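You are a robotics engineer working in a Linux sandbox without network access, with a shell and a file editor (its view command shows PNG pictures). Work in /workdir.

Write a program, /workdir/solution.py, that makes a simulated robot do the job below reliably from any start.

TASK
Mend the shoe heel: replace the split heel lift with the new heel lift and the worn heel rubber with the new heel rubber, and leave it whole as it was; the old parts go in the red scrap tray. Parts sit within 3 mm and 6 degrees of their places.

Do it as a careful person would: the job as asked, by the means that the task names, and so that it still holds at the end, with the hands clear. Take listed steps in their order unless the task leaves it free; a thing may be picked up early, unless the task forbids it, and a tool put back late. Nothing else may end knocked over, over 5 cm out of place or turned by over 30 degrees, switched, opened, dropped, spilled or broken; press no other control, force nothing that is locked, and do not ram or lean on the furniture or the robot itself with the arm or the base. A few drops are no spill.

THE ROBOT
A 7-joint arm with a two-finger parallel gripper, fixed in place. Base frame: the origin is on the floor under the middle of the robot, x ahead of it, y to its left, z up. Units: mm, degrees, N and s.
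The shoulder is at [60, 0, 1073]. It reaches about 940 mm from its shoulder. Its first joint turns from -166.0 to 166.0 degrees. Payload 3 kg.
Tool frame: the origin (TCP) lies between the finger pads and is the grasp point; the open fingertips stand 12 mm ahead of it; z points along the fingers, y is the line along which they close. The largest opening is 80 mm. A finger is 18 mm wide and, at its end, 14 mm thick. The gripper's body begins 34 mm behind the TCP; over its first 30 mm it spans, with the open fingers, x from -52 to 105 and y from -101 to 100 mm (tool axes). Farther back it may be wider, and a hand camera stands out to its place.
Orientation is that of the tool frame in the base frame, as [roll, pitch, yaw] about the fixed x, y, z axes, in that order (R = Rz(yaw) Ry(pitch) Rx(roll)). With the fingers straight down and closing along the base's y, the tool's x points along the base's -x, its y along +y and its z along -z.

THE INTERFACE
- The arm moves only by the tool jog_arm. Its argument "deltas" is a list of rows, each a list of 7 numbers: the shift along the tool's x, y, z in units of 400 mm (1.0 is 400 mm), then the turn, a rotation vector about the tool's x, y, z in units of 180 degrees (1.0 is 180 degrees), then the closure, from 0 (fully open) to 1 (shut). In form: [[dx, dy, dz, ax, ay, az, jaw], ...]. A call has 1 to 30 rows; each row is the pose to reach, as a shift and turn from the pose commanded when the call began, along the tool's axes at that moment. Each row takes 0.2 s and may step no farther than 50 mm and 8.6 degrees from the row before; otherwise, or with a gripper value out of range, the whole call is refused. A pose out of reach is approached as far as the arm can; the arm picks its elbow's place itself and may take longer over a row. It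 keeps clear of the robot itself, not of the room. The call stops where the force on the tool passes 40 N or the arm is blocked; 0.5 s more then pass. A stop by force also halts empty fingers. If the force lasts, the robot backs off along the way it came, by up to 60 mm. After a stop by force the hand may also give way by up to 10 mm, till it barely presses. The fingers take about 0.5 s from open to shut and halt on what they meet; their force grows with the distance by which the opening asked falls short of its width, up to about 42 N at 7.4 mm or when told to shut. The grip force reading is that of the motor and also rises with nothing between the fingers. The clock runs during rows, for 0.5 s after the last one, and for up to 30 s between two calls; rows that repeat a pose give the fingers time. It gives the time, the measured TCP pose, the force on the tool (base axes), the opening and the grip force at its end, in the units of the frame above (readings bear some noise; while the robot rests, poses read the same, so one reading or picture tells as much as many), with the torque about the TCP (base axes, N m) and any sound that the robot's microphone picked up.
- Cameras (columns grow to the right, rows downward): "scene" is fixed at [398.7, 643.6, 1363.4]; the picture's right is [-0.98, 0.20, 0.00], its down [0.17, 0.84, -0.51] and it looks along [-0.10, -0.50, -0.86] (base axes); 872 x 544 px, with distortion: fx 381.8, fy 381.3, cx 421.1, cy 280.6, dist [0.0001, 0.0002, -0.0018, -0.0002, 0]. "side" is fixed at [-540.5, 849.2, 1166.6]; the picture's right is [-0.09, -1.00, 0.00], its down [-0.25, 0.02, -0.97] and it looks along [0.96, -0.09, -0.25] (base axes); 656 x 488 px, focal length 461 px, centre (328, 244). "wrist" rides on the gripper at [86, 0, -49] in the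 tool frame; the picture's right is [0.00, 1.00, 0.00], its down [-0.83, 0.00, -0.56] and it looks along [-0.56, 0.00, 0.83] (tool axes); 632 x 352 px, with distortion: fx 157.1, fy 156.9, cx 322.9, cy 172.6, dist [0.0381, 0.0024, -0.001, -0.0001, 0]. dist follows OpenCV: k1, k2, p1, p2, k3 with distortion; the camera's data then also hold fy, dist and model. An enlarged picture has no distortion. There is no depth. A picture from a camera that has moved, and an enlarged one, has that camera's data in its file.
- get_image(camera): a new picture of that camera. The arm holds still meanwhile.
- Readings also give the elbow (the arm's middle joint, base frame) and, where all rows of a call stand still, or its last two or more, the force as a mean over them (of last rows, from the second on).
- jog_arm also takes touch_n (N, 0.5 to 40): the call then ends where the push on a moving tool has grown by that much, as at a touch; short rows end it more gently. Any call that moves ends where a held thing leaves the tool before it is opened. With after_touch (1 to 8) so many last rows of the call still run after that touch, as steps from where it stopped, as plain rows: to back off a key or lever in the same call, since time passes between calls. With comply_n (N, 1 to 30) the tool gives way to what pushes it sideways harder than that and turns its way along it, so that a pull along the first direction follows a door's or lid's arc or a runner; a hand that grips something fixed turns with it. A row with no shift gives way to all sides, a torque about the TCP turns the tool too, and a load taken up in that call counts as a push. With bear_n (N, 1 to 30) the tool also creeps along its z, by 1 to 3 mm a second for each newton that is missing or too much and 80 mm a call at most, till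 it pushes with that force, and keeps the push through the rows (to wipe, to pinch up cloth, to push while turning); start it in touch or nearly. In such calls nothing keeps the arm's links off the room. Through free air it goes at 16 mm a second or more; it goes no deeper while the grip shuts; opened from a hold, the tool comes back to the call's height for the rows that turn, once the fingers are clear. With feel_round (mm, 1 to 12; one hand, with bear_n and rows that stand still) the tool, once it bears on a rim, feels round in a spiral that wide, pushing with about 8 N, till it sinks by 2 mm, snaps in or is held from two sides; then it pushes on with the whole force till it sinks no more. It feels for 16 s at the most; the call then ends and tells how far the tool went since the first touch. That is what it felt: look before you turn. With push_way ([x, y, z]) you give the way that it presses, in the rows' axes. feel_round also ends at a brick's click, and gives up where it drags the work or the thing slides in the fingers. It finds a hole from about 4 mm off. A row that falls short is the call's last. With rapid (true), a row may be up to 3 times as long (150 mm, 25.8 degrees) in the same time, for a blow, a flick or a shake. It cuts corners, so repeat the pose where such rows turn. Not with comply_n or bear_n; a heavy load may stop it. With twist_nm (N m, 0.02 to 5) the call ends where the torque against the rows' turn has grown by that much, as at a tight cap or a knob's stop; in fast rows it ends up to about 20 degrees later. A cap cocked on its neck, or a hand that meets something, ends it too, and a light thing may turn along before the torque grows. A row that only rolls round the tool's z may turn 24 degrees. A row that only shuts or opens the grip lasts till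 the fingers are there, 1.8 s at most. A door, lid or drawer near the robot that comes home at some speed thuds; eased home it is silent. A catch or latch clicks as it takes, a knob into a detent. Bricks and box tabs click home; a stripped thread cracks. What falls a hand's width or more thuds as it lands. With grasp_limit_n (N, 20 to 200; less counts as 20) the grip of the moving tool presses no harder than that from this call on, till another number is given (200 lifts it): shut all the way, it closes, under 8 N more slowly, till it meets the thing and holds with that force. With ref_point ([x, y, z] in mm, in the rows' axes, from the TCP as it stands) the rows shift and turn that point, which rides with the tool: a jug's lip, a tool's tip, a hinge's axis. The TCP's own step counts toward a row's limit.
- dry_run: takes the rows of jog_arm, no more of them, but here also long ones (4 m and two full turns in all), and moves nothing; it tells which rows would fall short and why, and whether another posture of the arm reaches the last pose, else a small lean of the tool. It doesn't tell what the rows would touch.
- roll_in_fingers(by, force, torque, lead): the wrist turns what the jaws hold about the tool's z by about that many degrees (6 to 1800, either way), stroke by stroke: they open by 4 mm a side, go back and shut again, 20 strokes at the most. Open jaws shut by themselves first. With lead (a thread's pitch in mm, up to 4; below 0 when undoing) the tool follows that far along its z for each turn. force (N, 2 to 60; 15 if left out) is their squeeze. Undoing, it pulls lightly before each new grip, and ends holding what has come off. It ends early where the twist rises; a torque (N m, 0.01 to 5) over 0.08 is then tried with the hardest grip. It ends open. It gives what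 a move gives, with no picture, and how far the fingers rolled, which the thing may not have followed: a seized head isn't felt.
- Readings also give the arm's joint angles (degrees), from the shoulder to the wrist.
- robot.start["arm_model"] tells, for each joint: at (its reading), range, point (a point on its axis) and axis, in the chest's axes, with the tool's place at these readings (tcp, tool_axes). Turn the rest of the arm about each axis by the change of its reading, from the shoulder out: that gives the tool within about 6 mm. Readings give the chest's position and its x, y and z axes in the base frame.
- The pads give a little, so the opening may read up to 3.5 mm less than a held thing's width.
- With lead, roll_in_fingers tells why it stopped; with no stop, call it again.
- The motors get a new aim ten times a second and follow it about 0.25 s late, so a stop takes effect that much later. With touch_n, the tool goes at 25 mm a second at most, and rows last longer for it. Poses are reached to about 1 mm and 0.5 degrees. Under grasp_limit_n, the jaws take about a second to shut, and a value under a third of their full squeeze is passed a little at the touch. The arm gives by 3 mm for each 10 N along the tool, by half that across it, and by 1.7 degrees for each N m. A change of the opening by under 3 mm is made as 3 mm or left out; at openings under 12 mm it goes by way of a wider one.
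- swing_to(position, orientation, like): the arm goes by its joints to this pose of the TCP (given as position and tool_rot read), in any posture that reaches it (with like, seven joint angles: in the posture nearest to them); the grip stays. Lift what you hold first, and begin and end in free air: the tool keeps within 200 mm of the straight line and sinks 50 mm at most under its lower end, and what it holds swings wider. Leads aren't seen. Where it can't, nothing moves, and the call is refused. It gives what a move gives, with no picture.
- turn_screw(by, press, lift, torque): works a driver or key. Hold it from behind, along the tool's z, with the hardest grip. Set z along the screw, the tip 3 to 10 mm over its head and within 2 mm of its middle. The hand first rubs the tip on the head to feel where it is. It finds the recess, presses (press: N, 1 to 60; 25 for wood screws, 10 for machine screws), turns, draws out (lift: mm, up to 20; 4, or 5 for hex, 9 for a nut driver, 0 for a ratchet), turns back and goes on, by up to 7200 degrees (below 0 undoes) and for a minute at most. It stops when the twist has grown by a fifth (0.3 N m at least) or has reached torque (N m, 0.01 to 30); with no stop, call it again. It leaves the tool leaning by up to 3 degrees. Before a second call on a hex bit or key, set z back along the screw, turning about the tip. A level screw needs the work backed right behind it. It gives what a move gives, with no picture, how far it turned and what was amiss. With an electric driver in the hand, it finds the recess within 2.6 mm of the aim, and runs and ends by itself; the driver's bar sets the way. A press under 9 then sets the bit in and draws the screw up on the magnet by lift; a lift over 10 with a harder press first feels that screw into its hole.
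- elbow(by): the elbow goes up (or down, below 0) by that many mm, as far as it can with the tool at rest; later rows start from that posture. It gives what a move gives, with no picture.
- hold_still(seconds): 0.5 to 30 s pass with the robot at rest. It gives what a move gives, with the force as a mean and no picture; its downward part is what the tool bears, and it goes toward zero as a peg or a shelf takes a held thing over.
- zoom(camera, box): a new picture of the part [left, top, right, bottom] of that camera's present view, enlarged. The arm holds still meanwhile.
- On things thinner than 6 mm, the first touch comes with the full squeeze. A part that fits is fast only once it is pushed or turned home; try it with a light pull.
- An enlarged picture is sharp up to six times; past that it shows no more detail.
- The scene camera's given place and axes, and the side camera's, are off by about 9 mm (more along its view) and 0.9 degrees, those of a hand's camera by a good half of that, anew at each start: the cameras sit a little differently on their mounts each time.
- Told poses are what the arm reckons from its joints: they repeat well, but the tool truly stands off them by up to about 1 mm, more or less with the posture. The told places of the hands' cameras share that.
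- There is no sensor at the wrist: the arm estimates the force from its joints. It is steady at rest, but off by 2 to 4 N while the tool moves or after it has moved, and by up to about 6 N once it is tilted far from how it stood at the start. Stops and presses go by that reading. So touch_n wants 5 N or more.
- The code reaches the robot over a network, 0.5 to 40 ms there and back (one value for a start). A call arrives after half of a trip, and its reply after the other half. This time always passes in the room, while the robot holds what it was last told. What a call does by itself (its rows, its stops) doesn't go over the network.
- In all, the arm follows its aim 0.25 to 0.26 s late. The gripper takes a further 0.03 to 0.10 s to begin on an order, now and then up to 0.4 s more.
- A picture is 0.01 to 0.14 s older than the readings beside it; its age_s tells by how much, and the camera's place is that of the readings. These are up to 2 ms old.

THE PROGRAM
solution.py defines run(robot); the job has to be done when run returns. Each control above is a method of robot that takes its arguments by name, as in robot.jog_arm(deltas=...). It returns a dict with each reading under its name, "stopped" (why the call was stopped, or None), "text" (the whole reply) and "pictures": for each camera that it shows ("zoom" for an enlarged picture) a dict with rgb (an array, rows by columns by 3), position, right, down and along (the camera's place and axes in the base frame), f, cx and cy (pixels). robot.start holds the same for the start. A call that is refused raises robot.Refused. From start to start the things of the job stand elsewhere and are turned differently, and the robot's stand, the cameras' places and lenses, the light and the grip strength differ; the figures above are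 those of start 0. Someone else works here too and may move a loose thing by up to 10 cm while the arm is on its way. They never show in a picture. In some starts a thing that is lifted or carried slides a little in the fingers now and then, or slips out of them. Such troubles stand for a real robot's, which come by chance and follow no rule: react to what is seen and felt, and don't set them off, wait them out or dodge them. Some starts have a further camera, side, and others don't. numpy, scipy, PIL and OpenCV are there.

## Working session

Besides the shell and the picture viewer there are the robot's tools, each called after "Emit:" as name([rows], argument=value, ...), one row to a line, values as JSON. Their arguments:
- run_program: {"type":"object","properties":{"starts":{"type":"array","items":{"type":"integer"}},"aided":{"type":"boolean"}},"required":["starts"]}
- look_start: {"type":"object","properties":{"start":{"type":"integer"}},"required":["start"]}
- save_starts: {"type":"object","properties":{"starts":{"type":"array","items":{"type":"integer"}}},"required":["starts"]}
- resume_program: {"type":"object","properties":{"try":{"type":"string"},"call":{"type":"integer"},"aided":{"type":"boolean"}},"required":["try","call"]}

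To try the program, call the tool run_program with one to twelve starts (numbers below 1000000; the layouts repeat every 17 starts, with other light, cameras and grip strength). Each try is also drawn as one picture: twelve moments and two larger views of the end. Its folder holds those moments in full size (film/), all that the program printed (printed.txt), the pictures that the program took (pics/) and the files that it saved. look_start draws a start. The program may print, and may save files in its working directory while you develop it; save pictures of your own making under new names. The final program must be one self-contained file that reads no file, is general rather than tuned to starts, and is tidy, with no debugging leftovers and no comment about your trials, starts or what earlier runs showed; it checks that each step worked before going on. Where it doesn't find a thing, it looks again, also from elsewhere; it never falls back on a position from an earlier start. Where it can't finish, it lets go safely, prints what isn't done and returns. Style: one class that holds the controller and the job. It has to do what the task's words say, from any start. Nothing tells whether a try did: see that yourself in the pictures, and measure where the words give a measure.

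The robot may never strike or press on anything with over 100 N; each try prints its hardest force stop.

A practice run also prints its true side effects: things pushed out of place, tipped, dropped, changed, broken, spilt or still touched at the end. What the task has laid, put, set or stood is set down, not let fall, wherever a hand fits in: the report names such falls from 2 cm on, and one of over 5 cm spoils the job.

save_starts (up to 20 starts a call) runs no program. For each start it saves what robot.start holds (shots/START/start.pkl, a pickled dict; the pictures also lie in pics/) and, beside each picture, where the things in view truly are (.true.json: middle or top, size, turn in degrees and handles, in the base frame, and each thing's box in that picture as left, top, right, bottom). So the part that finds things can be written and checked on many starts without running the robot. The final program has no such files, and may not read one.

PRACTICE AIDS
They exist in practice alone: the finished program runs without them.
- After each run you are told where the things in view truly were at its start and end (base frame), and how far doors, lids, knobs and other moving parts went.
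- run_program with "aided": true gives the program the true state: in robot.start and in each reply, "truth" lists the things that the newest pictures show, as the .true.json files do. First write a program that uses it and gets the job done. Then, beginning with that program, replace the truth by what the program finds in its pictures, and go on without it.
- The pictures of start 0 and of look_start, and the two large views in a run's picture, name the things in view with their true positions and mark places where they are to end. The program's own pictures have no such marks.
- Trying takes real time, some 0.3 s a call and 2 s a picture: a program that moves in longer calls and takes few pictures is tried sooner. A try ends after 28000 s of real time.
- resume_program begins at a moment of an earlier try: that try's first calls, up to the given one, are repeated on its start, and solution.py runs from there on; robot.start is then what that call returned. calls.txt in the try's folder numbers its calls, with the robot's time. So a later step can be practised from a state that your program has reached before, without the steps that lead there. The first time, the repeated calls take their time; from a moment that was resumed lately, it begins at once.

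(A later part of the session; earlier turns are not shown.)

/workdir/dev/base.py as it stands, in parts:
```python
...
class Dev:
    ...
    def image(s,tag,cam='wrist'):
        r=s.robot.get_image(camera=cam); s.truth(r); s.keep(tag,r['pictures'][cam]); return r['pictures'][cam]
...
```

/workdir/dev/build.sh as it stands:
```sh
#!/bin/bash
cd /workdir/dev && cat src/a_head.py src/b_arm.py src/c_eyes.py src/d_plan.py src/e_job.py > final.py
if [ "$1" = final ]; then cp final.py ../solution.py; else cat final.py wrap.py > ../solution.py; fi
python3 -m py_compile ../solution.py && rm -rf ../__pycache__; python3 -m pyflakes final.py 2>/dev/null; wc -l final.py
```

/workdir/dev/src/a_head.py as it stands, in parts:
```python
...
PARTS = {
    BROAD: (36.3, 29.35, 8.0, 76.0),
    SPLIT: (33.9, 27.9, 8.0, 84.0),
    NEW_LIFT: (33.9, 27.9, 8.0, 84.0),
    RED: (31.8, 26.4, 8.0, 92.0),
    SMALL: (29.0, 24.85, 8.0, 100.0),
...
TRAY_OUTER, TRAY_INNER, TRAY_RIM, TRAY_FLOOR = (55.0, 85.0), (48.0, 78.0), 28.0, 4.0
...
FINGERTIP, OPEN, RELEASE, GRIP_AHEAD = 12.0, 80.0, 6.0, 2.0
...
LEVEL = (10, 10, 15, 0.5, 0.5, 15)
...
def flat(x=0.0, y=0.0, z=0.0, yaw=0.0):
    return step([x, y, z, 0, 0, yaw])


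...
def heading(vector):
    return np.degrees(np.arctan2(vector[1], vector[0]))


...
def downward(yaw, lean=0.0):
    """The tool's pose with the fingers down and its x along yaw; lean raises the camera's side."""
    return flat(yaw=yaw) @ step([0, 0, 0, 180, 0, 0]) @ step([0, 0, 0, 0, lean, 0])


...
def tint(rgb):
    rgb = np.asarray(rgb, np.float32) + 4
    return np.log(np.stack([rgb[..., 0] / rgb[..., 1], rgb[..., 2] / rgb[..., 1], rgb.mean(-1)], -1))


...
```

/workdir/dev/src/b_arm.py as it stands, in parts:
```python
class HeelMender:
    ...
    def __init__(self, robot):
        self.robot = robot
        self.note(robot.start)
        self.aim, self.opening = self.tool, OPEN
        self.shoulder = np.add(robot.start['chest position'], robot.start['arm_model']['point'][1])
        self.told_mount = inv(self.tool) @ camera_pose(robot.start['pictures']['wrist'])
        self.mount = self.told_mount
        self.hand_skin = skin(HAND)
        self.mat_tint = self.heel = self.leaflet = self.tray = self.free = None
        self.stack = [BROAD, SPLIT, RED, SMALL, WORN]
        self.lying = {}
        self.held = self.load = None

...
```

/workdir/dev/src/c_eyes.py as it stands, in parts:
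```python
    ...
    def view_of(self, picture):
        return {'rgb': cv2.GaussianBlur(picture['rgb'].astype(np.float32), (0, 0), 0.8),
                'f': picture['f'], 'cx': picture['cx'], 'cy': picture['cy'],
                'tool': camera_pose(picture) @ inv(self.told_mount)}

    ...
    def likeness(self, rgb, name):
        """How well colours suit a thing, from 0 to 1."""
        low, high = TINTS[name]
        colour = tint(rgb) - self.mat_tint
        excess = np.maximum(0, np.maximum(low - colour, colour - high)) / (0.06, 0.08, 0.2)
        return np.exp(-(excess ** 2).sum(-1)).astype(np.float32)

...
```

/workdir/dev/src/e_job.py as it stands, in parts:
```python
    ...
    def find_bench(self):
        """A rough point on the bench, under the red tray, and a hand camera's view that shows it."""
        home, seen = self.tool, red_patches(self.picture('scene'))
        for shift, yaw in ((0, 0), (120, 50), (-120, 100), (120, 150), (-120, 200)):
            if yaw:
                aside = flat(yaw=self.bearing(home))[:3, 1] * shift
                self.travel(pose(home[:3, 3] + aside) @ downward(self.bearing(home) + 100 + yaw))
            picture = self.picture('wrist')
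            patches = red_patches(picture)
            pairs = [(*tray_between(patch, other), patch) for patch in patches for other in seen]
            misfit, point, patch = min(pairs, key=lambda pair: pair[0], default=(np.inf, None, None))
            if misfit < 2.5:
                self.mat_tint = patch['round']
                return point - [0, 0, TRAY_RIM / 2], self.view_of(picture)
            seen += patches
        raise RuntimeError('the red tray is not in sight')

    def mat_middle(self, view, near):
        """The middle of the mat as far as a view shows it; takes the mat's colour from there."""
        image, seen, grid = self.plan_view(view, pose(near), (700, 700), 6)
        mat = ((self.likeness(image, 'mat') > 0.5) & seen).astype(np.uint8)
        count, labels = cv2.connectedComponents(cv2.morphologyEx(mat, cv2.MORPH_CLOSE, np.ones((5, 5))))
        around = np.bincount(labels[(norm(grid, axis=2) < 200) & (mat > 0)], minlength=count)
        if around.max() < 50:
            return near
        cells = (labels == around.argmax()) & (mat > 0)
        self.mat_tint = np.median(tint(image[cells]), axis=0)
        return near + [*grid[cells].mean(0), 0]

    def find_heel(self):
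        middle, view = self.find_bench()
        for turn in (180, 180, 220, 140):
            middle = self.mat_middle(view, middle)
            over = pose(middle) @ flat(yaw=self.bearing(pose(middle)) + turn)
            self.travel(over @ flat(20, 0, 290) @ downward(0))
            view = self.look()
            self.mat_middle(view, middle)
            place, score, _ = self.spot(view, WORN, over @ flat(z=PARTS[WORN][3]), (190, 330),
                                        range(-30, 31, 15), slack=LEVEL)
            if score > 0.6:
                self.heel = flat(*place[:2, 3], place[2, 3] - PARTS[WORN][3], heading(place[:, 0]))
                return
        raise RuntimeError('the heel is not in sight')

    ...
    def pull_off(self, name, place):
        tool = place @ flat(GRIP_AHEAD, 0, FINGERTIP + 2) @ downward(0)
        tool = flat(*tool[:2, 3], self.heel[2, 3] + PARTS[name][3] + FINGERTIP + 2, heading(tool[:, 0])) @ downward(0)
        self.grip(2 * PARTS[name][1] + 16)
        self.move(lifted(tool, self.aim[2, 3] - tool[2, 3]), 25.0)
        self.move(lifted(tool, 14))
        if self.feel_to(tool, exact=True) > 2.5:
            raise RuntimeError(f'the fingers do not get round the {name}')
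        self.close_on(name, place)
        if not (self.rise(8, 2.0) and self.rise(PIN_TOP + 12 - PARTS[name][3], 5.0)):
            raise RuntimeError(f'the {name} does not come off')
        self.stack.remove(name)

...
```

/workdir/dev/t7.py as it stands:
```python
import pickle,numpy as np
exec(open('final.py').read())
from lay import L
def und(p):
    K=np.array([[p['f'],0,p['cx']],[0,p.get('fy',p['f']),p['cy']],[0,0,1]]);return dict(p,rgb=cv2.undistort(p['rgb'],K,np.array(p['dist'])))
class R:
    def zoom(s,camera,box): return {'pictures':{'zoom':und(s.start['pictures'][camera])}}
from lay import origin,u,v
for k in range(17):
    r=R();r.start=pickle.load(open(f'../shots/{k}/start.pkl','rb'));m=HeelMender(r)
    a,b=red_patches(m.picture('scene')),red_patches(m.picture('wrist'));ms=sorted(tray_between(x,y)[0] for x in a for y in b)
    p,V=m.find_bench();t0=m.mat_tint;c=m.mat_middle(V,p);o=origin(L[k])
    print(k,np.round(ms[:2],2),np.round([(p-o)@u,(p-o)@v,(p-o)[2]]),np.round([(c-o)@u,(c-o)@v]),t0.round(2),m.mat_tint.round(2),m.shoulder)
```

```bash
cd /workdir/dev && python3 - <<'E'
import re
p='src/e_job.py';s=open(p).read()
s=s.replace("return point - [0, 0, TRAY_RIM / 2], self.view_of(picture)","return point, self.view_of(picture)")
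s=s.replace('''        mat = ((self.likeness(image, 'mat') > 0.5) & seen).astype(np.uint8)
        count, labels = cv2.connectedComponents(cv2.morphologyEx(mat, cv2.MORPH_CLOSE, np.ones((5, 5))))
        around = np.bincount(labels[(norm(grid, axis=2) < 200) & (mat > 0)], minlength=count)
        if around.max() < 50:
            return near
        cells = (labels == around.argmax()) & (mat > 0)
        self.mat_tint = np.median(tint(image[cells]), axis=0)
''','''        green = tint(image)[..., 0] < self.mat_tint[0] + 0.05
        mat = ((self.likeness(image, 'mat') > 0.8) & green & seen).astype(np.uint8)
        count, labels = cv2.connectedComponents(cv2.morphologyEx(mat, cv2.MORPH_CLOSE, np.ones((3, 3))))
        close = (norm(grid, axis=2) < 250) & (mat > 0)
        sizes = np.bincount(labels[close], minlength=count)
        if sizes.max() < 50:
            return near
        cells = (labels == sizes.argmax()) & (mat > 0)
        self.mat_tint = np.median(tint(image[cells & close]), axis=0)
''')
s=s.replace("range(-30, 31, 15), slack=LEVEL)","range(-45, 46, 15), slack=LEVEL)")
s=s.replace('''        tool = place @ flat(GRIP_AHEAD, 0, FINGERTIP + 2) @ downward(0)
        tool = flat(*tool[:2, 3], self.heel[2, 3] + PARTS[name][3] + FINGERTIP + 2, heading(tool[:, 0])) @ downward(0)
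''','''        seat = flat(*place[:2, 3], self.heel[2, 3] + PARTS[name][3], heading(place[:, 0]))
        tool = seat @ flat(GRIP_AHEAD, 0, FINGERTIP + 2) @ downward(0)
''')
open(p,'w').write(s)
p='src/b_arm.py';s=open(p).read()
s=s.replace("self.tray = self.free = None","self.tray = self.free = self.rooms = None")
open(p,'w').write(s)
E
./build.sh && python3 t7.py
```

```text
1104 final.py
0 [1.18 7.91] [303. -27.  -3.] [-62. -54.] [-0.17 -0.12  4.11] [-0.18 -0.12  4.11] [6.0100e+01 1.0000e-01 1.0729e+03]
1 [0.33 5.9 ] [320. -30. -18.] [-61. -55.] [-0.24 -0.06  4.11] [-0.27 -0.07  4.08] [  60.     0.  1072.9]
2 [0.7  7.34] [324. -51.  -3.] [-60. -42.] [-0.17 -0.11  4.4 ] [-0.17 -0.1   4.47] [  60.    0. 1073.]
3 [0.32 6.58] [301. -51.  46.] [223. -13.] [-0.25 -0.24  3.87] [-0.24 -0.22  3.92] [  60.2    0.  1073. ]
4 [0.96 4.75] [317. -32.   7.] [-94. -55.] [-0.08 -0.09  4.39] [-0.11 -0.09  4.47] [ 6.0000e+01 -1.0000e-01  1.0731e+03]
5 [0.55 6.65] [291. -39.  28.] [-79. -65.] [-0.23 -0.11  4.13] [-0.25 -0.11  4.15] [ 5.9800e+01 -1.0000e-01  1.0731e+03]
6 [0.49 8.13] [318. -33. -11.] [136. -88.] [-0.23 -0.2   3.95] [-0.21 -0.17  4.15] [ 6.000e+01 -1.000e-01  1.073e+03]
7 [0.3  8.49] [319. -35. -20.] [ -2. -76.] [-0.23 -0.08  4.12] [-0.23 -0.07  4.17] [  59.8    0.  1073.1]
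8 [0.7  6.94] [341. -12. -32.] [-50. -31.] [-0.27 -0.11  4.09] [-0.28 -0.1   4.13] [  60.     0.  1073.1]
9 [0.83 9.9 ] [303. -49.  14.] [ 55. -60.] [-0.22 -0.15  3.88] [-0.2  -0.13  4.04] [6.0000e+01 1.0000e-01 1.0729e+03]
10 [ 0.93 11.78] [312. -35.   4.] [ 85. -83.] [-0.26 -0.18  3.93] [-0.23 -0.12  4.2 ] [ 6.000e+01 -1.000e-01  1.073e+03]
11 [0.31 8.  ] [312. -36.  11.] [ 38. -86.] [-0.2  -0.17  4.04] [-0.2  -0.15  4.12] [6.010e+01 1.000e-01 1.073e+03]
12 [0.48 4.58] [299. -43.  20.] [-88. -65.] [-0.07 -0.13  4.2 ] [-0.09 -0.13  4.19] [6.0000e+01 2.0000e-01 1.0731e+03]
13 [0.74 8.96] [323. -28. -23.] [-44. -44.] [-0.17 -0.14  3.88] [-0.17 -0.13  3.96] [  60.1    0.  1072.9]
14 [0.54 8.4 ] [326. -28. -28.] [ 47. -61.] [-0.21 -0.13  3.88] [-0.2  -0.11  4.04] [6.0000e+01 1.0000e-01 1.0729e+03]
15 [0.42 6.71] [321. -36.   7.] [-10. -57.] [-0.27 -0.07  4.09] [-0.29 -0.07  4.1 ] [ 6.0000e+01 -1.0000e-01  1.0732e+03]
16 [0.45 5.56] [319. -26. -23.] [ 62. -39.] [-0.15 -0.14  3.9 ] [-0.14 -0.1   4.14] [6.0000e+01 1.0000e-01 1.0728e+03]
```

Emit:
run_program(starts=[6], aided=true)

```text
start 6: the program ran to its end; ended at 397 s after 238 calls; force stops 0; side effects: none; picture: runs/006_start6/film.png
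truly, at the start (base frame, mm): broad heel lift middle [340.0, 499.0, 820.0], turned -45.0 degrees; new heel lift middle [236.0, 460.0, 744.0], turned 175.0 degrees; red heel lift middle [342.0, 497.0, 836.0], turned -45.0 degrees; small heel lift middle [343.0, 496.0, 844.0], turned -45.0 degrees; new heel rubber middle [202.0, 676.0, 744.0], turned -164.0 degrees; split heel lift middle [341.0, 498.0, 828.0], turned -45.0 degrees; worn heel rubber middle [344.0, 495.0, 853.0], turned -45.0 degrees; red scrap tray top [536.0, 253.0, 744.0], turned -45.0 degrees; red scrap tray middle [536.0, 253.0, 754.0], turned -45.0 degrees; heel leaflet middle [543.0, 590.0, 873.0], turned -50.0 degrees
truly, at the end (base frame, mm): broad heel lift middle [340.0, 498.0, 820.0], turned -45.0 degrees; new heel lift middle [341.0, 497.0, 828.0], turned -45.0 degrees; red heel lift middle [342.0, 496.0, 836.0], turned -45.0 degrees; small heel lift middle [343.0, 495.0, 844.0], turned -45.0 degrees; new heel rubber middle [349.0, 497.0, 856.0], turned -46.0 degrees; split heel lift middle [511.0, 239.0, 748.0], turned -90.0 degrees; worn heel rubber middle [558.0, 283.0, 748.0], turned -89.0 degrees; red scrap tray top [538.0, 253.0, 744.0], turned -45.0 degrees; heel leaflet middle [543.0, 590.0, 873.0], turned -50.0 degrees; red scrap tray middle [538.0, 253.0, 754.0], turned -45.0 degrees
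Trying again: the new heel rubber is not home.
Trying again: the new heel rubber is not home.
Trying again: the new heel rubber is not home.
Trying again: the new heel rubber is not home.
Stopped: the new heel rubber is not home. Not done: press the rubber home; check the worn heel rubber; check the split heel lift; check the new heel rubber.
```

View /workdir/runs/006_start6/film.png

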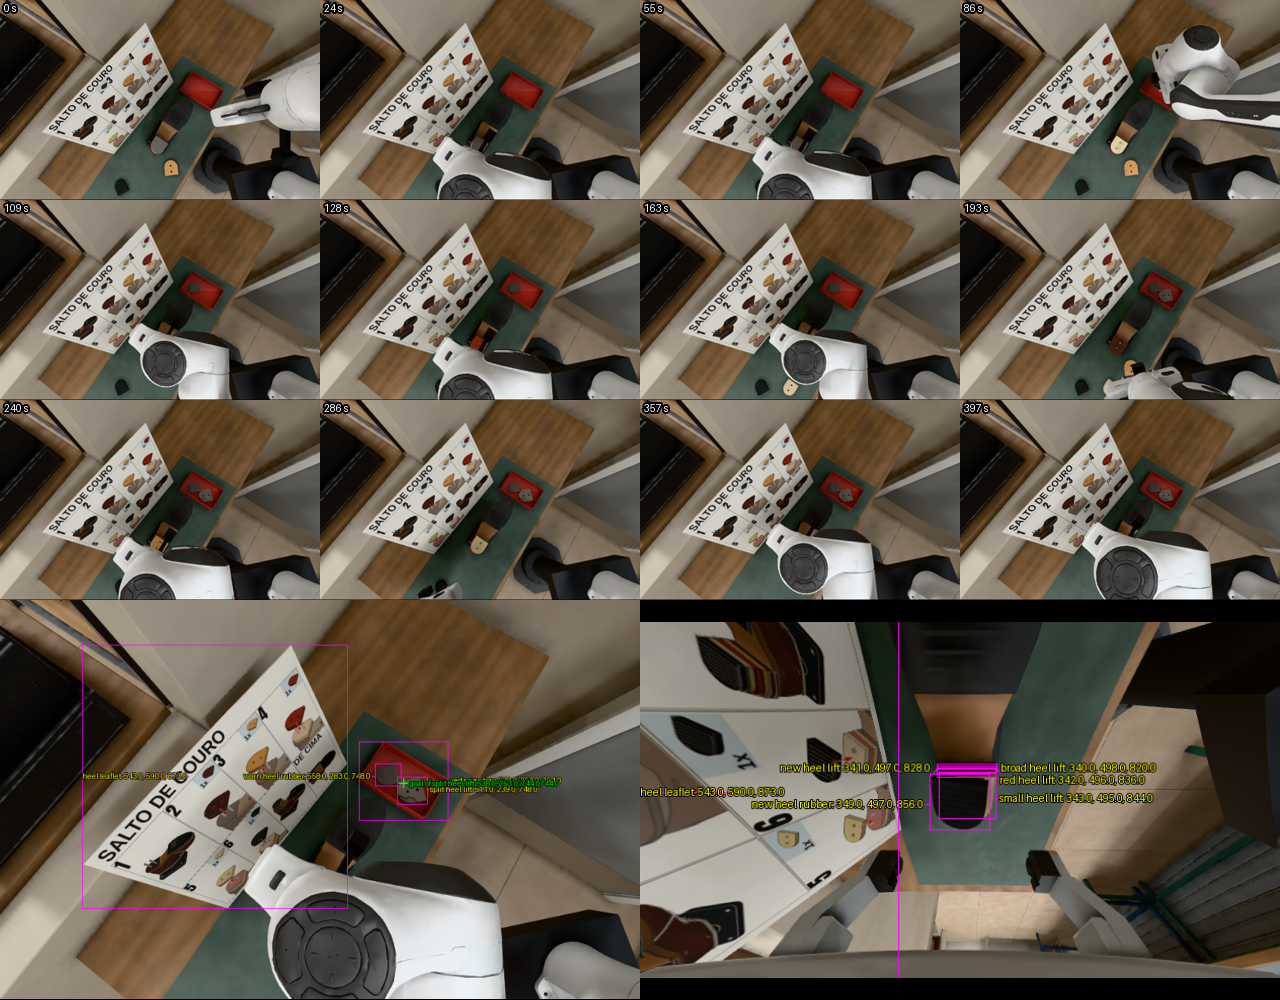

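```bash
cd /workdir/runs/006_start6 && wc log.txt && head -c 15000 log.txt
```

```text
  392  5539 30400 log.txt
FIND_HEEL 
   truth broad lift (340.0 499.0 820.0 y-45.0 p-0.0 r0.0) new lift (236.0 460.0 744.0 y175.0 p0.0 r0.0) red lift (342.0 497.0 836.0 y-45.0 p-0.0 r0.0) small lift (343.0 496.0 844.0 y-45.0 p-0.0 r0.0) new rubber (202.0 676.0 744.0 y-164.0 p-0.0 r0.0) split lift (341.0 498.0 828.0 y-45.0 p-0.0 r0.0) worn rubber (344.0 495.0 853.0 y-45.0 p-0.0 r0.0) red scrap tray (536.0 253.0 744.0 y-45.0 p-0.0 r0.0) red scrap tray (536.0 253.0 754.0 y-45.0 p-0.0 r0.0) heel leaflet (543.0 590.0 873.0 y-50.0 p-0.0 r0.0)
   truth
   #3 t2 n9 (365.0 322.9 1017.5 y-133.6 p0.2 r-0.2) F [0.8, -1.1, -0.8] w 79.9 
   truth
 spot v1 worn heel rubber (378.7 337.5 836.4 y-133.3 p0.0 r0.0) -> [(346.2 492.6 846.2 y-45.8 p-0.1 r0.2) 0.90] 5.4s
CALIBRATE 
   #5 t10 n8 (-0.9 0.2 189.6 y-90.0 p0.1 r-0.1) F [0.4, 0.1, -2.2] w 79.9 
   truth
 spot v2 worn heel rubber (0.0 0.0 108.0 y0.0 p0.0 r0.0) -> [(1.0 1.0 107.4 y0.9 p-0.1 r0.1) 0.95] 0.1s
   #7 t12 n9 (-28.2 27.7 175.3 y-45.2 p0.0 r0.1) F [0.9, 0.0, -0.8] w 79.9 
   truth
 spot v3 worn heel rubber (0.0 0.0 108.0 y0.0 p0.0 r0.0) -> [(-1.4 3.1 106.4 y0.8 p0.4 r0.1) 0.92] 0.3s
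   #9 t16 n15 (-0.0 0.3 170.5 y45.0 p0.1 r-0.2) F [1.2, 0.2, -1.0] w 79.9 
   truth
 spot v4 worn heel rubber (0.0 0.0 108.0 y0.0 p0.0 r0.0) -> [(-5.4 0.8 107.1 y1.0 p0.2 r-0.6) 0.97] 0.2s
   #11 t19 n9 (-0.4 -0.2 165.2 y0.3 p0.1 r-0.1) F [0.5, -0.6, -1.7] w 79.9 
   truth
 spot v5 worn heel rubber (0.0 0.0 108.0 y0.0 p0.0 r0.0) -> [(-3.5 3.0 107.1 y0.9 p0.1 r-0.3) 0.99] 0.3s
   #13 t20 n4 (-45.3 -0.4 165.0 y0.4 p0.1 r-0.1) F [0.7, 1.5, -1.5] w 79.9 
   truth
 spot v6 worn heel rubber (0.0 0.0 108.0 y0.0 p0.0 r0.0) -> [(-3.9 3.1 107.0 y0.9 p0.1 r-0.2) 1.00] 0.3s
 FEEL_TOP 17 25
    #15 t24 n3 (-43.0 0.6 161.4 y-1.0 p0.1 r-0.1) F [1.5, 0.5, -2.0] w 0.0 
    #16 t25 n6 (17.3 -0.3 160.0 y0.1 p-0.0 r-0.1) F [0.4, 1.6, -1.8] w 0.0 
    #17 t29 n20 t=9 (17.5 -0.1 128.0 y0.1 p0.1 r0.0) F [1.1, 1.2, 0.4] w 0.0 stopped in row 14: the force on the tool changed by as much as was asked; the commanded pose now lies on the row's line, as far along as the tool got
    #18 t30 n1 (16.6 -0.1 132.7 y-0.0 p-0.3 r0.2) F [1.3, 1.2, -1.1] w 0.0 
    #19 t32 n20 t=9 (16.6 0.1 127.9 y0.1 p-0.3 r0.2) F [-0.3, 1.5, 0.6] w 0.0 stopped in row 10: the force on the tool changed by as much as was asked; the commanded pose now lies on the row's line, as far along as the tool got
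   #20 t33 n4 (16.6 -0.3 164.2 y0.1 p-0.3 r0.2) F [1.1, 1.1, -2.9] w 0.0 
   #21 t35 n3 (16.6 -0.4 164.7 y0.1 p-0.3 r0.2) F [1.7, 0.4, -2.3] w 79.9 
heel [344.43, 493.88, 739.85] -44.86635900726584 mount [1.6, 3.9, -2.9] [0.05, -0.3, -0.14] mat [-0.19, -0.16, 4.22]
SURVEY 
   #22 t37 n10 (250.0 -20.7 270.8 y0.1 p-0.1 r-0.2) F [-0.3, 0.4, -1.4] w 79.9 
   truth
   #24 t39 n7 (89.8 -0.3 269.3 y-0.0 p0.1 r-0.1) F [0.6, 0.2, -0.9] w 79.9 
   truth
   #26 t43 n15 (-100.1 -19.2 269.3 y-89.9 p0.1 r-0.2) F [1.4, 0.6, -1.3] w 79.9 
   truth
 matches v7 leaflet [[215.0, -10.0], [215.0, 10.0], [-215.0, 10.0], [-215.0, -10.0]] -> [[1.01 (60.0 122.0 0.0 y-5.0 p0.0 r0.0)]] 0.8s
 matches v8 leaflet [[215.0, -10.0], [215.0, 10.0], [-215.0, 10.0], [-215.0, -10.0]] -> [[0.96 (46.0 124.0 0.0 y-5.0 p0.0 r0.0)]] 0.8s
 matches v9 leaflet [[215.0, -10.0], [215.0, 10.0], [-215.0, 10.0], [-215.0, -10.0]] -> [[0.88 (-16.0 130.0 0.0 y-4.0 p0.0 r0.0)]] 0.8s
 matches v7 tray [[55.0, -85.0], [55.0, 85.0], [-55.0, 85.0], [-55.0, -85.0]] -> [[1.87 (308.0 -36.0 28.0 y0.0 p0.0 r0.0)]] 0.4s
 matches v7 tray [[55.0, -85.0], [55.0, 85.0], [-55.0, 85.0], [-55.0, -85.0]] -> [[1.90 (305.6 -36.0 28.0 y0.0 p0.0 r0.0)]] 0.1s
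 spot v9 new heel lift (0.0 0.0 0.0 y0.0 p0.0 r0.0) -> [(-54.6 -103.9 0.9 y-139.7 p0.0 r-0.0) 0.88] 2.8s
 spot v9 new heel rubber (0.0 0.0 0.0 y0.0 p0.0 r0.0) -> [(-228.4 27.1 -0.4 y-119.3 p0.0 r0.0) 1.00] 2.6s
SCRAP worn heel rubber
   #28 t55 n15 (-42.7 0.5 164.7 y-0.1 p-0.0 r0.1) F [0.9, 1.1, -2.3] w 79.9 
   truth
 fit v10 worn heel rubber (0.0 0.0 108.0 y0.0 p0.0 r0.0) -> [(0.4 0.2 108.3 y-0.0 p0.3 r-0.2) 1.00] 0.0s
 PULL_OFF worn heel rubber (0.4 0.2 108.3 y-0.0 p0.3 r-0.2)
    #30 t56 n3 (-42.8 0.4 164.8 y-0.2 p0.0 r0.1) F [1.1, 1.0, -2.1] w 62.9 
    #31 t57 n2 (2.3 0.3 165.7 y-0.2 p-0.1 r0.1) F [0.5, 1.9, -1.6] w 62.9 
    #32 t58 n3 (2.5 0.4 135.6 y-0.2 p0.0 r0.1) F [0.7, -0.1, -0.8] w 62.9 
    #33 t60 n7 t=10.0 (2.2 -0.1 122.4 y0.4 p0.4 r-0.1) F [-0.2, 0.6, -0.7] w 62.9 
    #34 t62 n3 (2.2 -0.2 122.2 y0.4 p0.2 r-0.5) F [0.1, 1.3, 0.6] w 46.2 
    #35 t63 n4 (2.4 0.6 130.6 y0.3 p0.0 r0.2) F [-1.0, 1.3, -1.4] w 46.2 heard: pop
    #36 t64 n4 (2.0 0.2 146.2 y0.3 p-0.0 r0.1) F [0.3, -0.1, -1.7] w 46.2 
 FIND_TRAY 
    #37 t67 n10 (250.8 -35.9 200.2 y-0.1 p-0.2 r-0.3) F [0.5, 1.4, -1.1] w 46.2 
    truth worn rubber (247.7 -35.4 191.2 y-0.1 p0.0 r0.0)
  matches v11 tray [[55.0, -85.0], [55.0, 85.0], [-55.0, 85.0], [-55.0, -85.0]] -> [[1.87 (305.6 -36.0 28.0 y0.0 p0.0 r0.0)]] 0.1s
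  matches v11 tray [[55.0, -85.0], [55.0, 85.0], [-55.0, 85.0], [-55.0, -85.0]] -> [[1.87 (305.6 -36.0 28.0 y0.0 p0.0 r0.0)]] 0.1s
 plan_scrapping  -> (300.6 0.0 4.0 y-45.0 p0.0 r0.0) 0.4s
   #39 t70 n8 (301.8 -1.8 88.1 y-44.5 p-0.1 r-0.2) F [-0.5, -0.4, -2.0] w 46.2 
 SET_DOWN (300.6 0.0 4.0 y-45.0 p0.0 r0.0) 52.20
  CHECK_LOAD 
     truth worn rubber (299.4 0.5 79.2 y-45.1 p0.0 r0.0)
   fit v12 worn heel rubber (300.6 -0.3 74.1 y-44.9 p-0.0 r-0.5) -> [(300.5 -0.3 73.9 y-45.4 p-0.1 r-1.0) 0.64] 0.0s
   spot v12 worn heel rubber (300.6 -0.3 74.1 y-44.9 p-0.0 r-0.5) -> [(300.5 -0.3 73.9 y-45.4 p-0.1 r-1.1) 0.63] 0.2s
   spot v12 worn heel rubber (301.3 -1.1 73.8 y-45.0 p12.0 r-0.4) -> [(297.0 3.0 72.7 y-45.4 p3.2 r-0.8) 0.54] 0.3s
   spot v12 worn heel rubber (299.9 0.3 74.6 y-44.9 p-12.0 r-0.6) -> [(300.5 -0.3 73.9 y-45.4 p-0.1 r-1.0) 0.64] 0.2s
   spot v12 worn heel rubber (302.2 -1.9 73.8 y-45.0 p25.0 r-0.3) -> [(299.1 6.8 63.3 y-57.0 p27.6 r6.6) 0.38] 0.3s
   spot v12 worn heel rubber (299.2 1.0 75.4 y-44.9 p-25.0 r-0.6) -> [(296.4 3.5 81.3 y-45.7 p-24.0 r0.2) 0.44] 0.2s
   spot v12 worn heel rubber (303.1 -2.8 74.0 y-45.2 p40.0 r-0.1) -> [(305.6 -1.3 80.1 y-15.2 p31.3 r-14.0) 0.34] 13.4s
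   spot v12 worn heel rubber (298.7 1.5 76.5 y-44.9 p-40.0 r-0.6) -> [(296.7 6.0 77.3 y-45.8 p-38.0 r1.6) 0.37] 0.2s
   spot v12 worn heel rubber (304.0 -3.7 74.6 y-45.4 p55.0 r0.1) -> [(317.5 -1.5 80.6 y-93.1 p43.0 r24.4) 0.26] 0.2s
   spot v12 worn heel rubber (298.3 1.9 77.8 y-45.0 p-55.0 r-0.6) -> [(294.2 11.2 84.6 y-45.7 p-53.3 r-0.5) 0.29] 0.1s
   load [0.0, 0.2, -0.1, -1.2, -0.0, -0.8]
    #41 t86 n1 (301.8 -1.9 88.2 y-44.0 p-0.1 r-0.2) F [-0.8, -0.6, -2.0] w 46.2 
    #42 t88 n12 t=10.0 (302.2 -1.4 32.8 y-44.0 p-0.1 r-0.2) F [1.5, 0.3, -0.1] w 46.2 
    #43 t91 n11 t=10.0 (302.0 -1.7 17.9 y-44.0 p-0.1 r-0.3) F [0.7, 0.5, 0.2] w 46.2 
    #44 t93 n3 (302.0 -1.7 16.9 y-44.0 p-0.2 r0.2) F [0.8, 0.1, -0.5] w 52.4 
    #45 t95 n8 (302.0 -1.5 87.4 y-44.0 p-0.2 r0.2) F [-0.6, -0.3, -2.9] w 52.4 
   #46 t97 n8 (250.7 -36.3 130.3 y-0.1 p-0.1 r0.1) F [0.9, 0.2, -1.8] w 52.4 
   truth worn rubber (299.4 0.5 8.1 y-44.1 p0.0 r0.0)
 matches v13 tray [[55.0, -85.0], [55.0, 85.0], [-55.0, 85.0], [-55.0, -85.0]] -> [[1.75 (305.6 -36.0 28.0 y0.0 p0.0 r0.0)]] 0.2s
 matches v13 tray [[55.0, -85.0], [55.0, 85.0], [-55.0, 85.0], [-55.0, -85.0]] -> [[1.68 (305.6 -36.0 28.0 y0.0 p0.0 r0.0)]] 0.1s
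 spot v13 worn heel rubber (305.6 -36.0 4.0 y0.0 p0.0 r0.0) -> [(300.8 -0.4 3.9 y-44.3 p0.0 r0.0) 0.99] 1.1s
PARK small heel lift
   #48 t102 n14 (-42.4 1.1 163.9 y-0.1 p0.0 r-0.0) F [1.1, 0.4, -1.8] w 52.4 
   truth
 fit v14 small heel lift (0.0 0.0 100.0 y0.0 p0.0 r0.0) -> [(0.4 0.1 100.6 y0.1 p0.1 r-0.1) 0.97] 0.0s
 PULL_OFF small heel lift (0.4 0.1 100.6 y0.1 p0.1 r-0.1)
    #50 t103 n3 (-42.5 1.1 163.8 y-0.1 p0.0 r-0.0) F [1.1, 0.3, -1.9] w 65.3 
    #51 t104 n2 (2.4 0.6 164.5 y-0.1 p-0.1 r-0.0) F [-0.2, 0.0, -0.9] w 65.3 
    #52 t105 n4 (2.4 0.8 127.9 y-0.1 p0.0 r-0.0) F [0.2, 1.2, -0.5] w 65.3 
    #53 t107 n7 t=10.0 (2.6 -0.3 114.2 y-0.1 p0.0 r-0.0) F [0.4, 0.1, -0.2] w 65.3 
    #54 t109 n3 (2.6 -0.3 114.3 y0.3 p-0.0 r-0.0) F [1.4, 0.4, -1.3] w 48.9 
    #55 t110 n4 (2.8 -0.3 120.9 y0.3 p-0.0 r-0.0) F [-0.4, 0.1, -2.0] w 48.9 
    #56 t112 n6 (2.2 -0.4 147.1 y0.3 p-0.0 r-0.0) F [-0.4, 0.9, -1.7] w 48.9 
 plan_parking  -> (-165.0 -70.0 0.0 y0.0 p0.0 r0.0) 0.3s
   #57 t115 n13 (-162.9 -69.8 83.6 y0.3 p-0.0 r-0.0) F [1.3, 1.4, -0.6] w 48.9 
   truth broad lift (-6.1 -0.2 80.2 y-0.1 p0.0 r0.0) small lift (-168.1 -69.8 73.2 y-0.1 p0.0 r0.0)
 SET_DOWN (-165.0 -70.0 0.0 y0.0 p0.0 r0.0) 62.90
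  CHECK_LOAD 
     truth
   fit v16 small heel lift (-165.2 -69.6 69.7 y0.1 p0.2 r-0.1) -> [(-165.7 -69.8 69.3 y-0.1 p0.1 r-0.2) 0.93] 0.0s
   load [-0.7, 0.2, -0.0, -0.1, -0.0, -0.4]
    #60 t116 n1 (-162.9 -70.0 83.5 y0.3 p0.1 r-0.0) F [1.0, 1.1, -0.6] w 48.9 
    #61 t119 n12 t=10.0 (-162.2 -70.0 27.9 y0.3 p0.1 r-0.1) F [0.0, -0.1, 0.7] w 48.9 
    #62 t122 n11 t=10.0 (-161.8 -70.3 14.0 y0.3 p0.1 r-0.0) F [-1.0, 1.1, 4.5] w 48.9 
    #63 t123 n3 (-161.6 -70.3 14.0 y0.3 p0.1 r-0.0) F [0.1, -0.3, -0.1] w 62.9 
    #64 t125 n7 (-162.1 -70.5 81.6 y0.3 p-0.0 r-0.0) F [-0.9, 0.5, -2.1] w 62.9 
PARK red heel lift
   #65 t127 n7 (-41.9 0.2 164.6 y0.3 p-0.0 r-0.0) F [-0.1, -0.4, -0.3] w 62.9 
   truth small lift (-166.7 -71.3 4.1 y-0.1 p0.0 r0.0)
 fit v17 red heel lift (0.0 0.0 92.0 y0.0 p0.0 r0.0) -> [(0.5 0.1 92.2 y0.0 p0.6 r-0.3) 0.90] 0.0s
 PULL_OFF red heel lift (0.5 0.1 92.2 y0.0 p0.6 r-0.3)
    #67 t128 n3 (-41.9 0.2 164.6 y0.3 p-0.0 r-0.0) F [0.1, -0.5, -0.3] w 68.9 
    #68 t129 n2 (2.4 0.2 165.0 y0.4 p-0.1 r-0.0) F [1.5, 0.6, -1.6] w 68.9 
    #69 t131 n5 (2.3 -0.1 119.3 y-0.1 p-0.0 r0.0) F [0.9, 1.5, 0.7] w 68.9 
    #70 t133 n7 t=10.0 (2.3 0.5 106.7 y-0.1 p-0.0 r0.0) F [-0.7, 0.2, -1.1] w 68.9 
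    #71 t134 n3 (2.2 0.4 106.8 y-0.1 p-0.0 r0.0) F [-0.4, 1.0, -1.0] w 51.8 
    #72 t136 n4 (2.3 0.5 114.4 y-0.1 p-0.0 r0.0) F [-0.1, 1.7, -2.1] w 51.8 
    #73 t138 n7 (2.8 0.8 147.2 y0.4 p0.0 r-0.0) F [0.4, 0.0, -2.7] w 51.8 
 plan_parking  -> (-270.0 -70.0 0.0 y0.0 p0.0 r0.0) 0.5s
   #74 t142 n15 (-267.9 -70.0 84.9 y0.2 p-0.6 r0.1) F [0.5, 0.4, -0.5] w 51.8 
   truth red lift (-274.9 -70.3 74.2 y-0.1 p0.0 r0.0)tilt1
 SET_DOWN (-270.0 -70.0 0.0 y0.0 p0.0 r0.0) 65.80
  CHECK_LOAD 
     truth
   fit v19 red heel lift (-270.1 -70.5 70.5 y0.3 p0.0 r-0.5) -> [(-271.1 -70.0 70.1 y0.3 p-0.4 r-0.3) 0.96] 0.0s
   load [-0.8, 0.2, -1.0, -0.1, -0.2, 0.1]
    #77 t142 n1 (-266.6 -70.2 85.1 y-0.3 p-0.2 r-0.2) F [0.4, -0.3, -0.1] w 51.8 
    #78 t145 n12 t=10.0 (-266.6 -70.1 28.4 y-0.3 p-0.2 r-0.2) F [1.0, 0.0, -0.3] w 51.8 
    #79 t148 n11 t=10.0 (-267.6 -70.4 14.6 y0.2 p0.1 r0.1) F [0.4, -0.4, 3.5] w 51.8 
    #80 t149 n3 (-267.3 -70.5 13.6 y0.2 p0.1 r0.1) F [0.8, -0.4, 0.1] w 65.9 
    #81 t151 n7 (-267.5 -70.8 83.6 y0.2 p0.1 r0.1) F [1.4, 0.2, -1.1] w 65.9 
SCRAP split heel lift
   #82 t154 n10 (-42.0 -0.3 164.7 y0.2 p0.0 r0.2) F [0.6, 2.0, -1.0] w 65.9 
   truth red lift (-274.2 -71.0 4.1 y-0.1 p0.0 r0.0)
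 fit v20 split heel lift (0.0 0.0 84.0 y0.0 p0.0 r0.0) -> [(0.5 -0.0 85.1 y0.0 p-0.0 r-0.3) 0.96] 0.0s
 PULL_OFF split heel lift (0.5 -0.0 85.1 y0.0 p-0.0 r-0.3)
    #84 t155 n3 (-42.0 -0.3 164.7 y0.2 p0.0 r0.2) F [0.8, 2.2, -0.9] w 71.8 
    #85 t156 n2 (2.6 -0.9 164.5 y0.2 p-0.1 r0.1) F [1.8, -0.6, -1.9] w 71.8 
    #86 t158 n6 (2.7 0.1 112.1 y0.2 p0.0 r0.2) F [0.5, 1.1, -0.8] w 71.8 
    #87 t160 n8 t=10.0 (2.3 0.3 97.7 y-0.3 p-0.3 r-0.2) F [0.9, 0.1, -0.5] w 71.8 
    #88 t161 n3 (2.6 0.3 97.5 y-0.3 p-0.3 r-0.2) F [1.4, -0.1, -0.2] w 55.1 
    #89 t163 n5 (2.6 0.2 105.9 y-0.3 p-0.3 r-0.2) F [-0.1, 0.6, -1.2] w 55.1 
    #90 t165 n9 (2.5 -0.0 146.8 y-0.3 p0.0 r0.1) F [1.1, 1.5, -2.0] w 55.1 
 FIND_TRAY 
    #91 t168 n10 (250.6 -36.1 200.4 y-0.2 p0.0 r-0.0) F [0.2, 0.7, -0.5] w 55.1 
    truth split lift (243.5 -35.4 191.2 y-0.1 p0.0 r0.0)
  matches v21 tray [[55.0, -85.0], [55.0, 85.0], [-55.0, 85.0], [-55.0, -85.0]] -> [[1.77 (305.6 -36.0 28.0 y0.0 p0.0 r0.0)]] 0.1s
  matches v21 tray [[55.0, -85.0], [55.0, 85.0], [-55.0, 85.0], [-55.0, -85.0]] -> [[1.78 (305.6 -36.0 28.0 y0.0 p0.0 r0.0)]] 0.1s
 plan_scrapping  -> (300.6 -68.0 4.0 y-45.0 p0.0 r0.0) 1.1s
   #93 t172 n9 (303.0 -69.0 86.8 y-45.4 p-0.3 r0.0) F [0.5, 0.7, -1.5] w 55.1 
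 SET_DOWN (300.6 -68.0 4.0 y-45.0 p0.0 r0.0) 61.10
  CHECK_LOAD 
     truth split lift (297.2 -63.8 77.2 y-45.1 p0.0 r0.0)
   fit v22 split heel lift (301.2 -67.9 74.3 y-45.1 p-0.0 r-0.5) -> [(301.7 -67.6 73.8 y-45.2 p-0.1 r-0.3) 0.74] 0.0s
   spot v22 split heel lift (301.2 -67.9 74.3 y-45.1 p-0.0 r-0.5) -> [(301.7 -67.6 73.8 y-45.2 p-0.1 r-0.3) 0.74] 0.3s
   spot v22 split heel lift (301.7 -68.5 74.0 y-45.1 p12.0 r-0.6) -> [(292.2 -55.7 74.0 y-52.3 p11.8 r3.6) 0.41] 0.3s
   spot v22 split heel lift (300.7 -67.5 74.8 y-45.1 p-12.0 r-0.5) -> [(301.5 -68.5 74.9 y-42.9 p-1.5 r-2.4) 0.53] 0.2s
   spot v22 split heel lift (302.3 -69.1 73.8 y-45.0 p25.0 r-0.6) -> [(297.0 -65.9 65.5 y-38.6 p24.1 r-4.3) 0.33] 0.3s
   spot v22 split heel lift (300.4 -67.1 75.5 y-45.1 p-25.0 r-0.3) -> [(295.0 -60.8 81.9 y-43.7 p-23.7 r-2.4) 0.25] 0.1s
   spot v22 split heel lift (303.0 -69.8 73.8 y-45.0 p40.0 r-0.6) -> [(305.0 -72.3 83.5 y-40.5 p39.8 r-3.1) 0.30] 0.9s
   spot v22 split heel lift (300.0 -66.8 76.4 y-45.0 p-40.0 r-0.2) -> [(293.2 -58.9 80.7 y-44.4 p-28.3 r-1.9) 0.22] 0.1s
   spot v22 split heel lift (303.7 -70.5 74.1 y-44.8 p55.0 r-0.6) -> [(317.0 -75.5 82.9 y-43.6 p54.2 r-0.8) 0.22] 0.2s
   spot v22 split heel lift (299.9 -66.6 77.4 y-44.8 p-55.0 r-0.0) -> [(297.0 -64.7 90.1 y-44.3 p-59.1 r2.5) 0.25] 0.1s
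   load [0.1, 0.1, 1.1, -0.3, -0.2, 0.2]
    #95 t175 n1 (301.3 -68.9 86.7 y-45.3 p-0.3 r-0.1) F [0.8, 0.5, -1.2] w 55.1 
    #96 t178 n12 t=10.0 (302.2 -69.2 30.9 y-44.9 p-0.3 r-0.1) F [0.1, 0.1, -0.1] w 55.1 
    #97 t180 n11 t=10.0 (302.5 -68.8 17.6 y-44.9 p-0.3 r-0.2) F [0.8, 0.2, 1.6] w 55.1 
    #98 t182 n3 (302.4 -69.0 16.4 y-44.9 p-0.3 r-0.1) F [0.7, 1.5, 0.9] w 61.0 
    #99 t184 n7 (301.8 -69.8 85.6 y-45.0 p-0.4 r-0.2) F [0.7, -0.2, -1.4] w 61.0 
   #100 t186 n9 (250.9 -35.7 130.2 y-0.0 p0.1 r0.1) F [0.6, 0.3, -0.5] w 61.0 
   truth split lift (297.9 -63.1 8.1 y-45.1 p0.0 r0.0) worn rubber (300.1 1.2 8.1 y-44.1 p0.0 r0.0) red scrap tray (307.1 -34.2 4.1 y-0.1 p0.0 r0.0) red scrap tray (307.1 -34.2 14.1 y-0.1 p0.0 r0.0)
 matches v23 tray [[55.0, -85.0], [55.0, 85.0], [-55.0, 85.0], [-55.0, -85.0]] -> [[1.58 (309.6 -36.0 28.0 y0.0 p0.0 r0.0)]] 0.1s
 matches v23 tray [[55.0, -85.0], [55.0, 85.0], [-55.0, 85.0], [-55.0, -85.0]] -> [[1.54 (306.0 -34.8 28.0 y-1.0 p0.0 r0.0)]] 0.1s
 spot v23 split heel lift (306.0 -34.8 4.0 y-1.0 p0.0 r0.0) -> [(301.5 -66.8 4.4 y-44.7 p-0.0 r0.0) 0.67] 0.8s
REFIT new heel lift
 PUT_ON new heel lift
  PICK_UP new heel lift
   plan_grasp new heel lift (-54.6 -103.9 0.9 y-139.7 p0.0 r-0.0) -> [(-56.1 -105.2 84.9 y-139.7 p0.0 r0.0) (-56.1 -105.2 14.9 y-139.7 p0.0 r0.0) 73.80] 0.1s
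     #102 t188 n3 (251.0 -35.7 130.1 y-0.0 p0.1 r0.1) F [0.9, 0.2, -0.8] w 74.0 
     #103 t193 n20 (-40.7 -100.8 159.5 y-132.4 p
```

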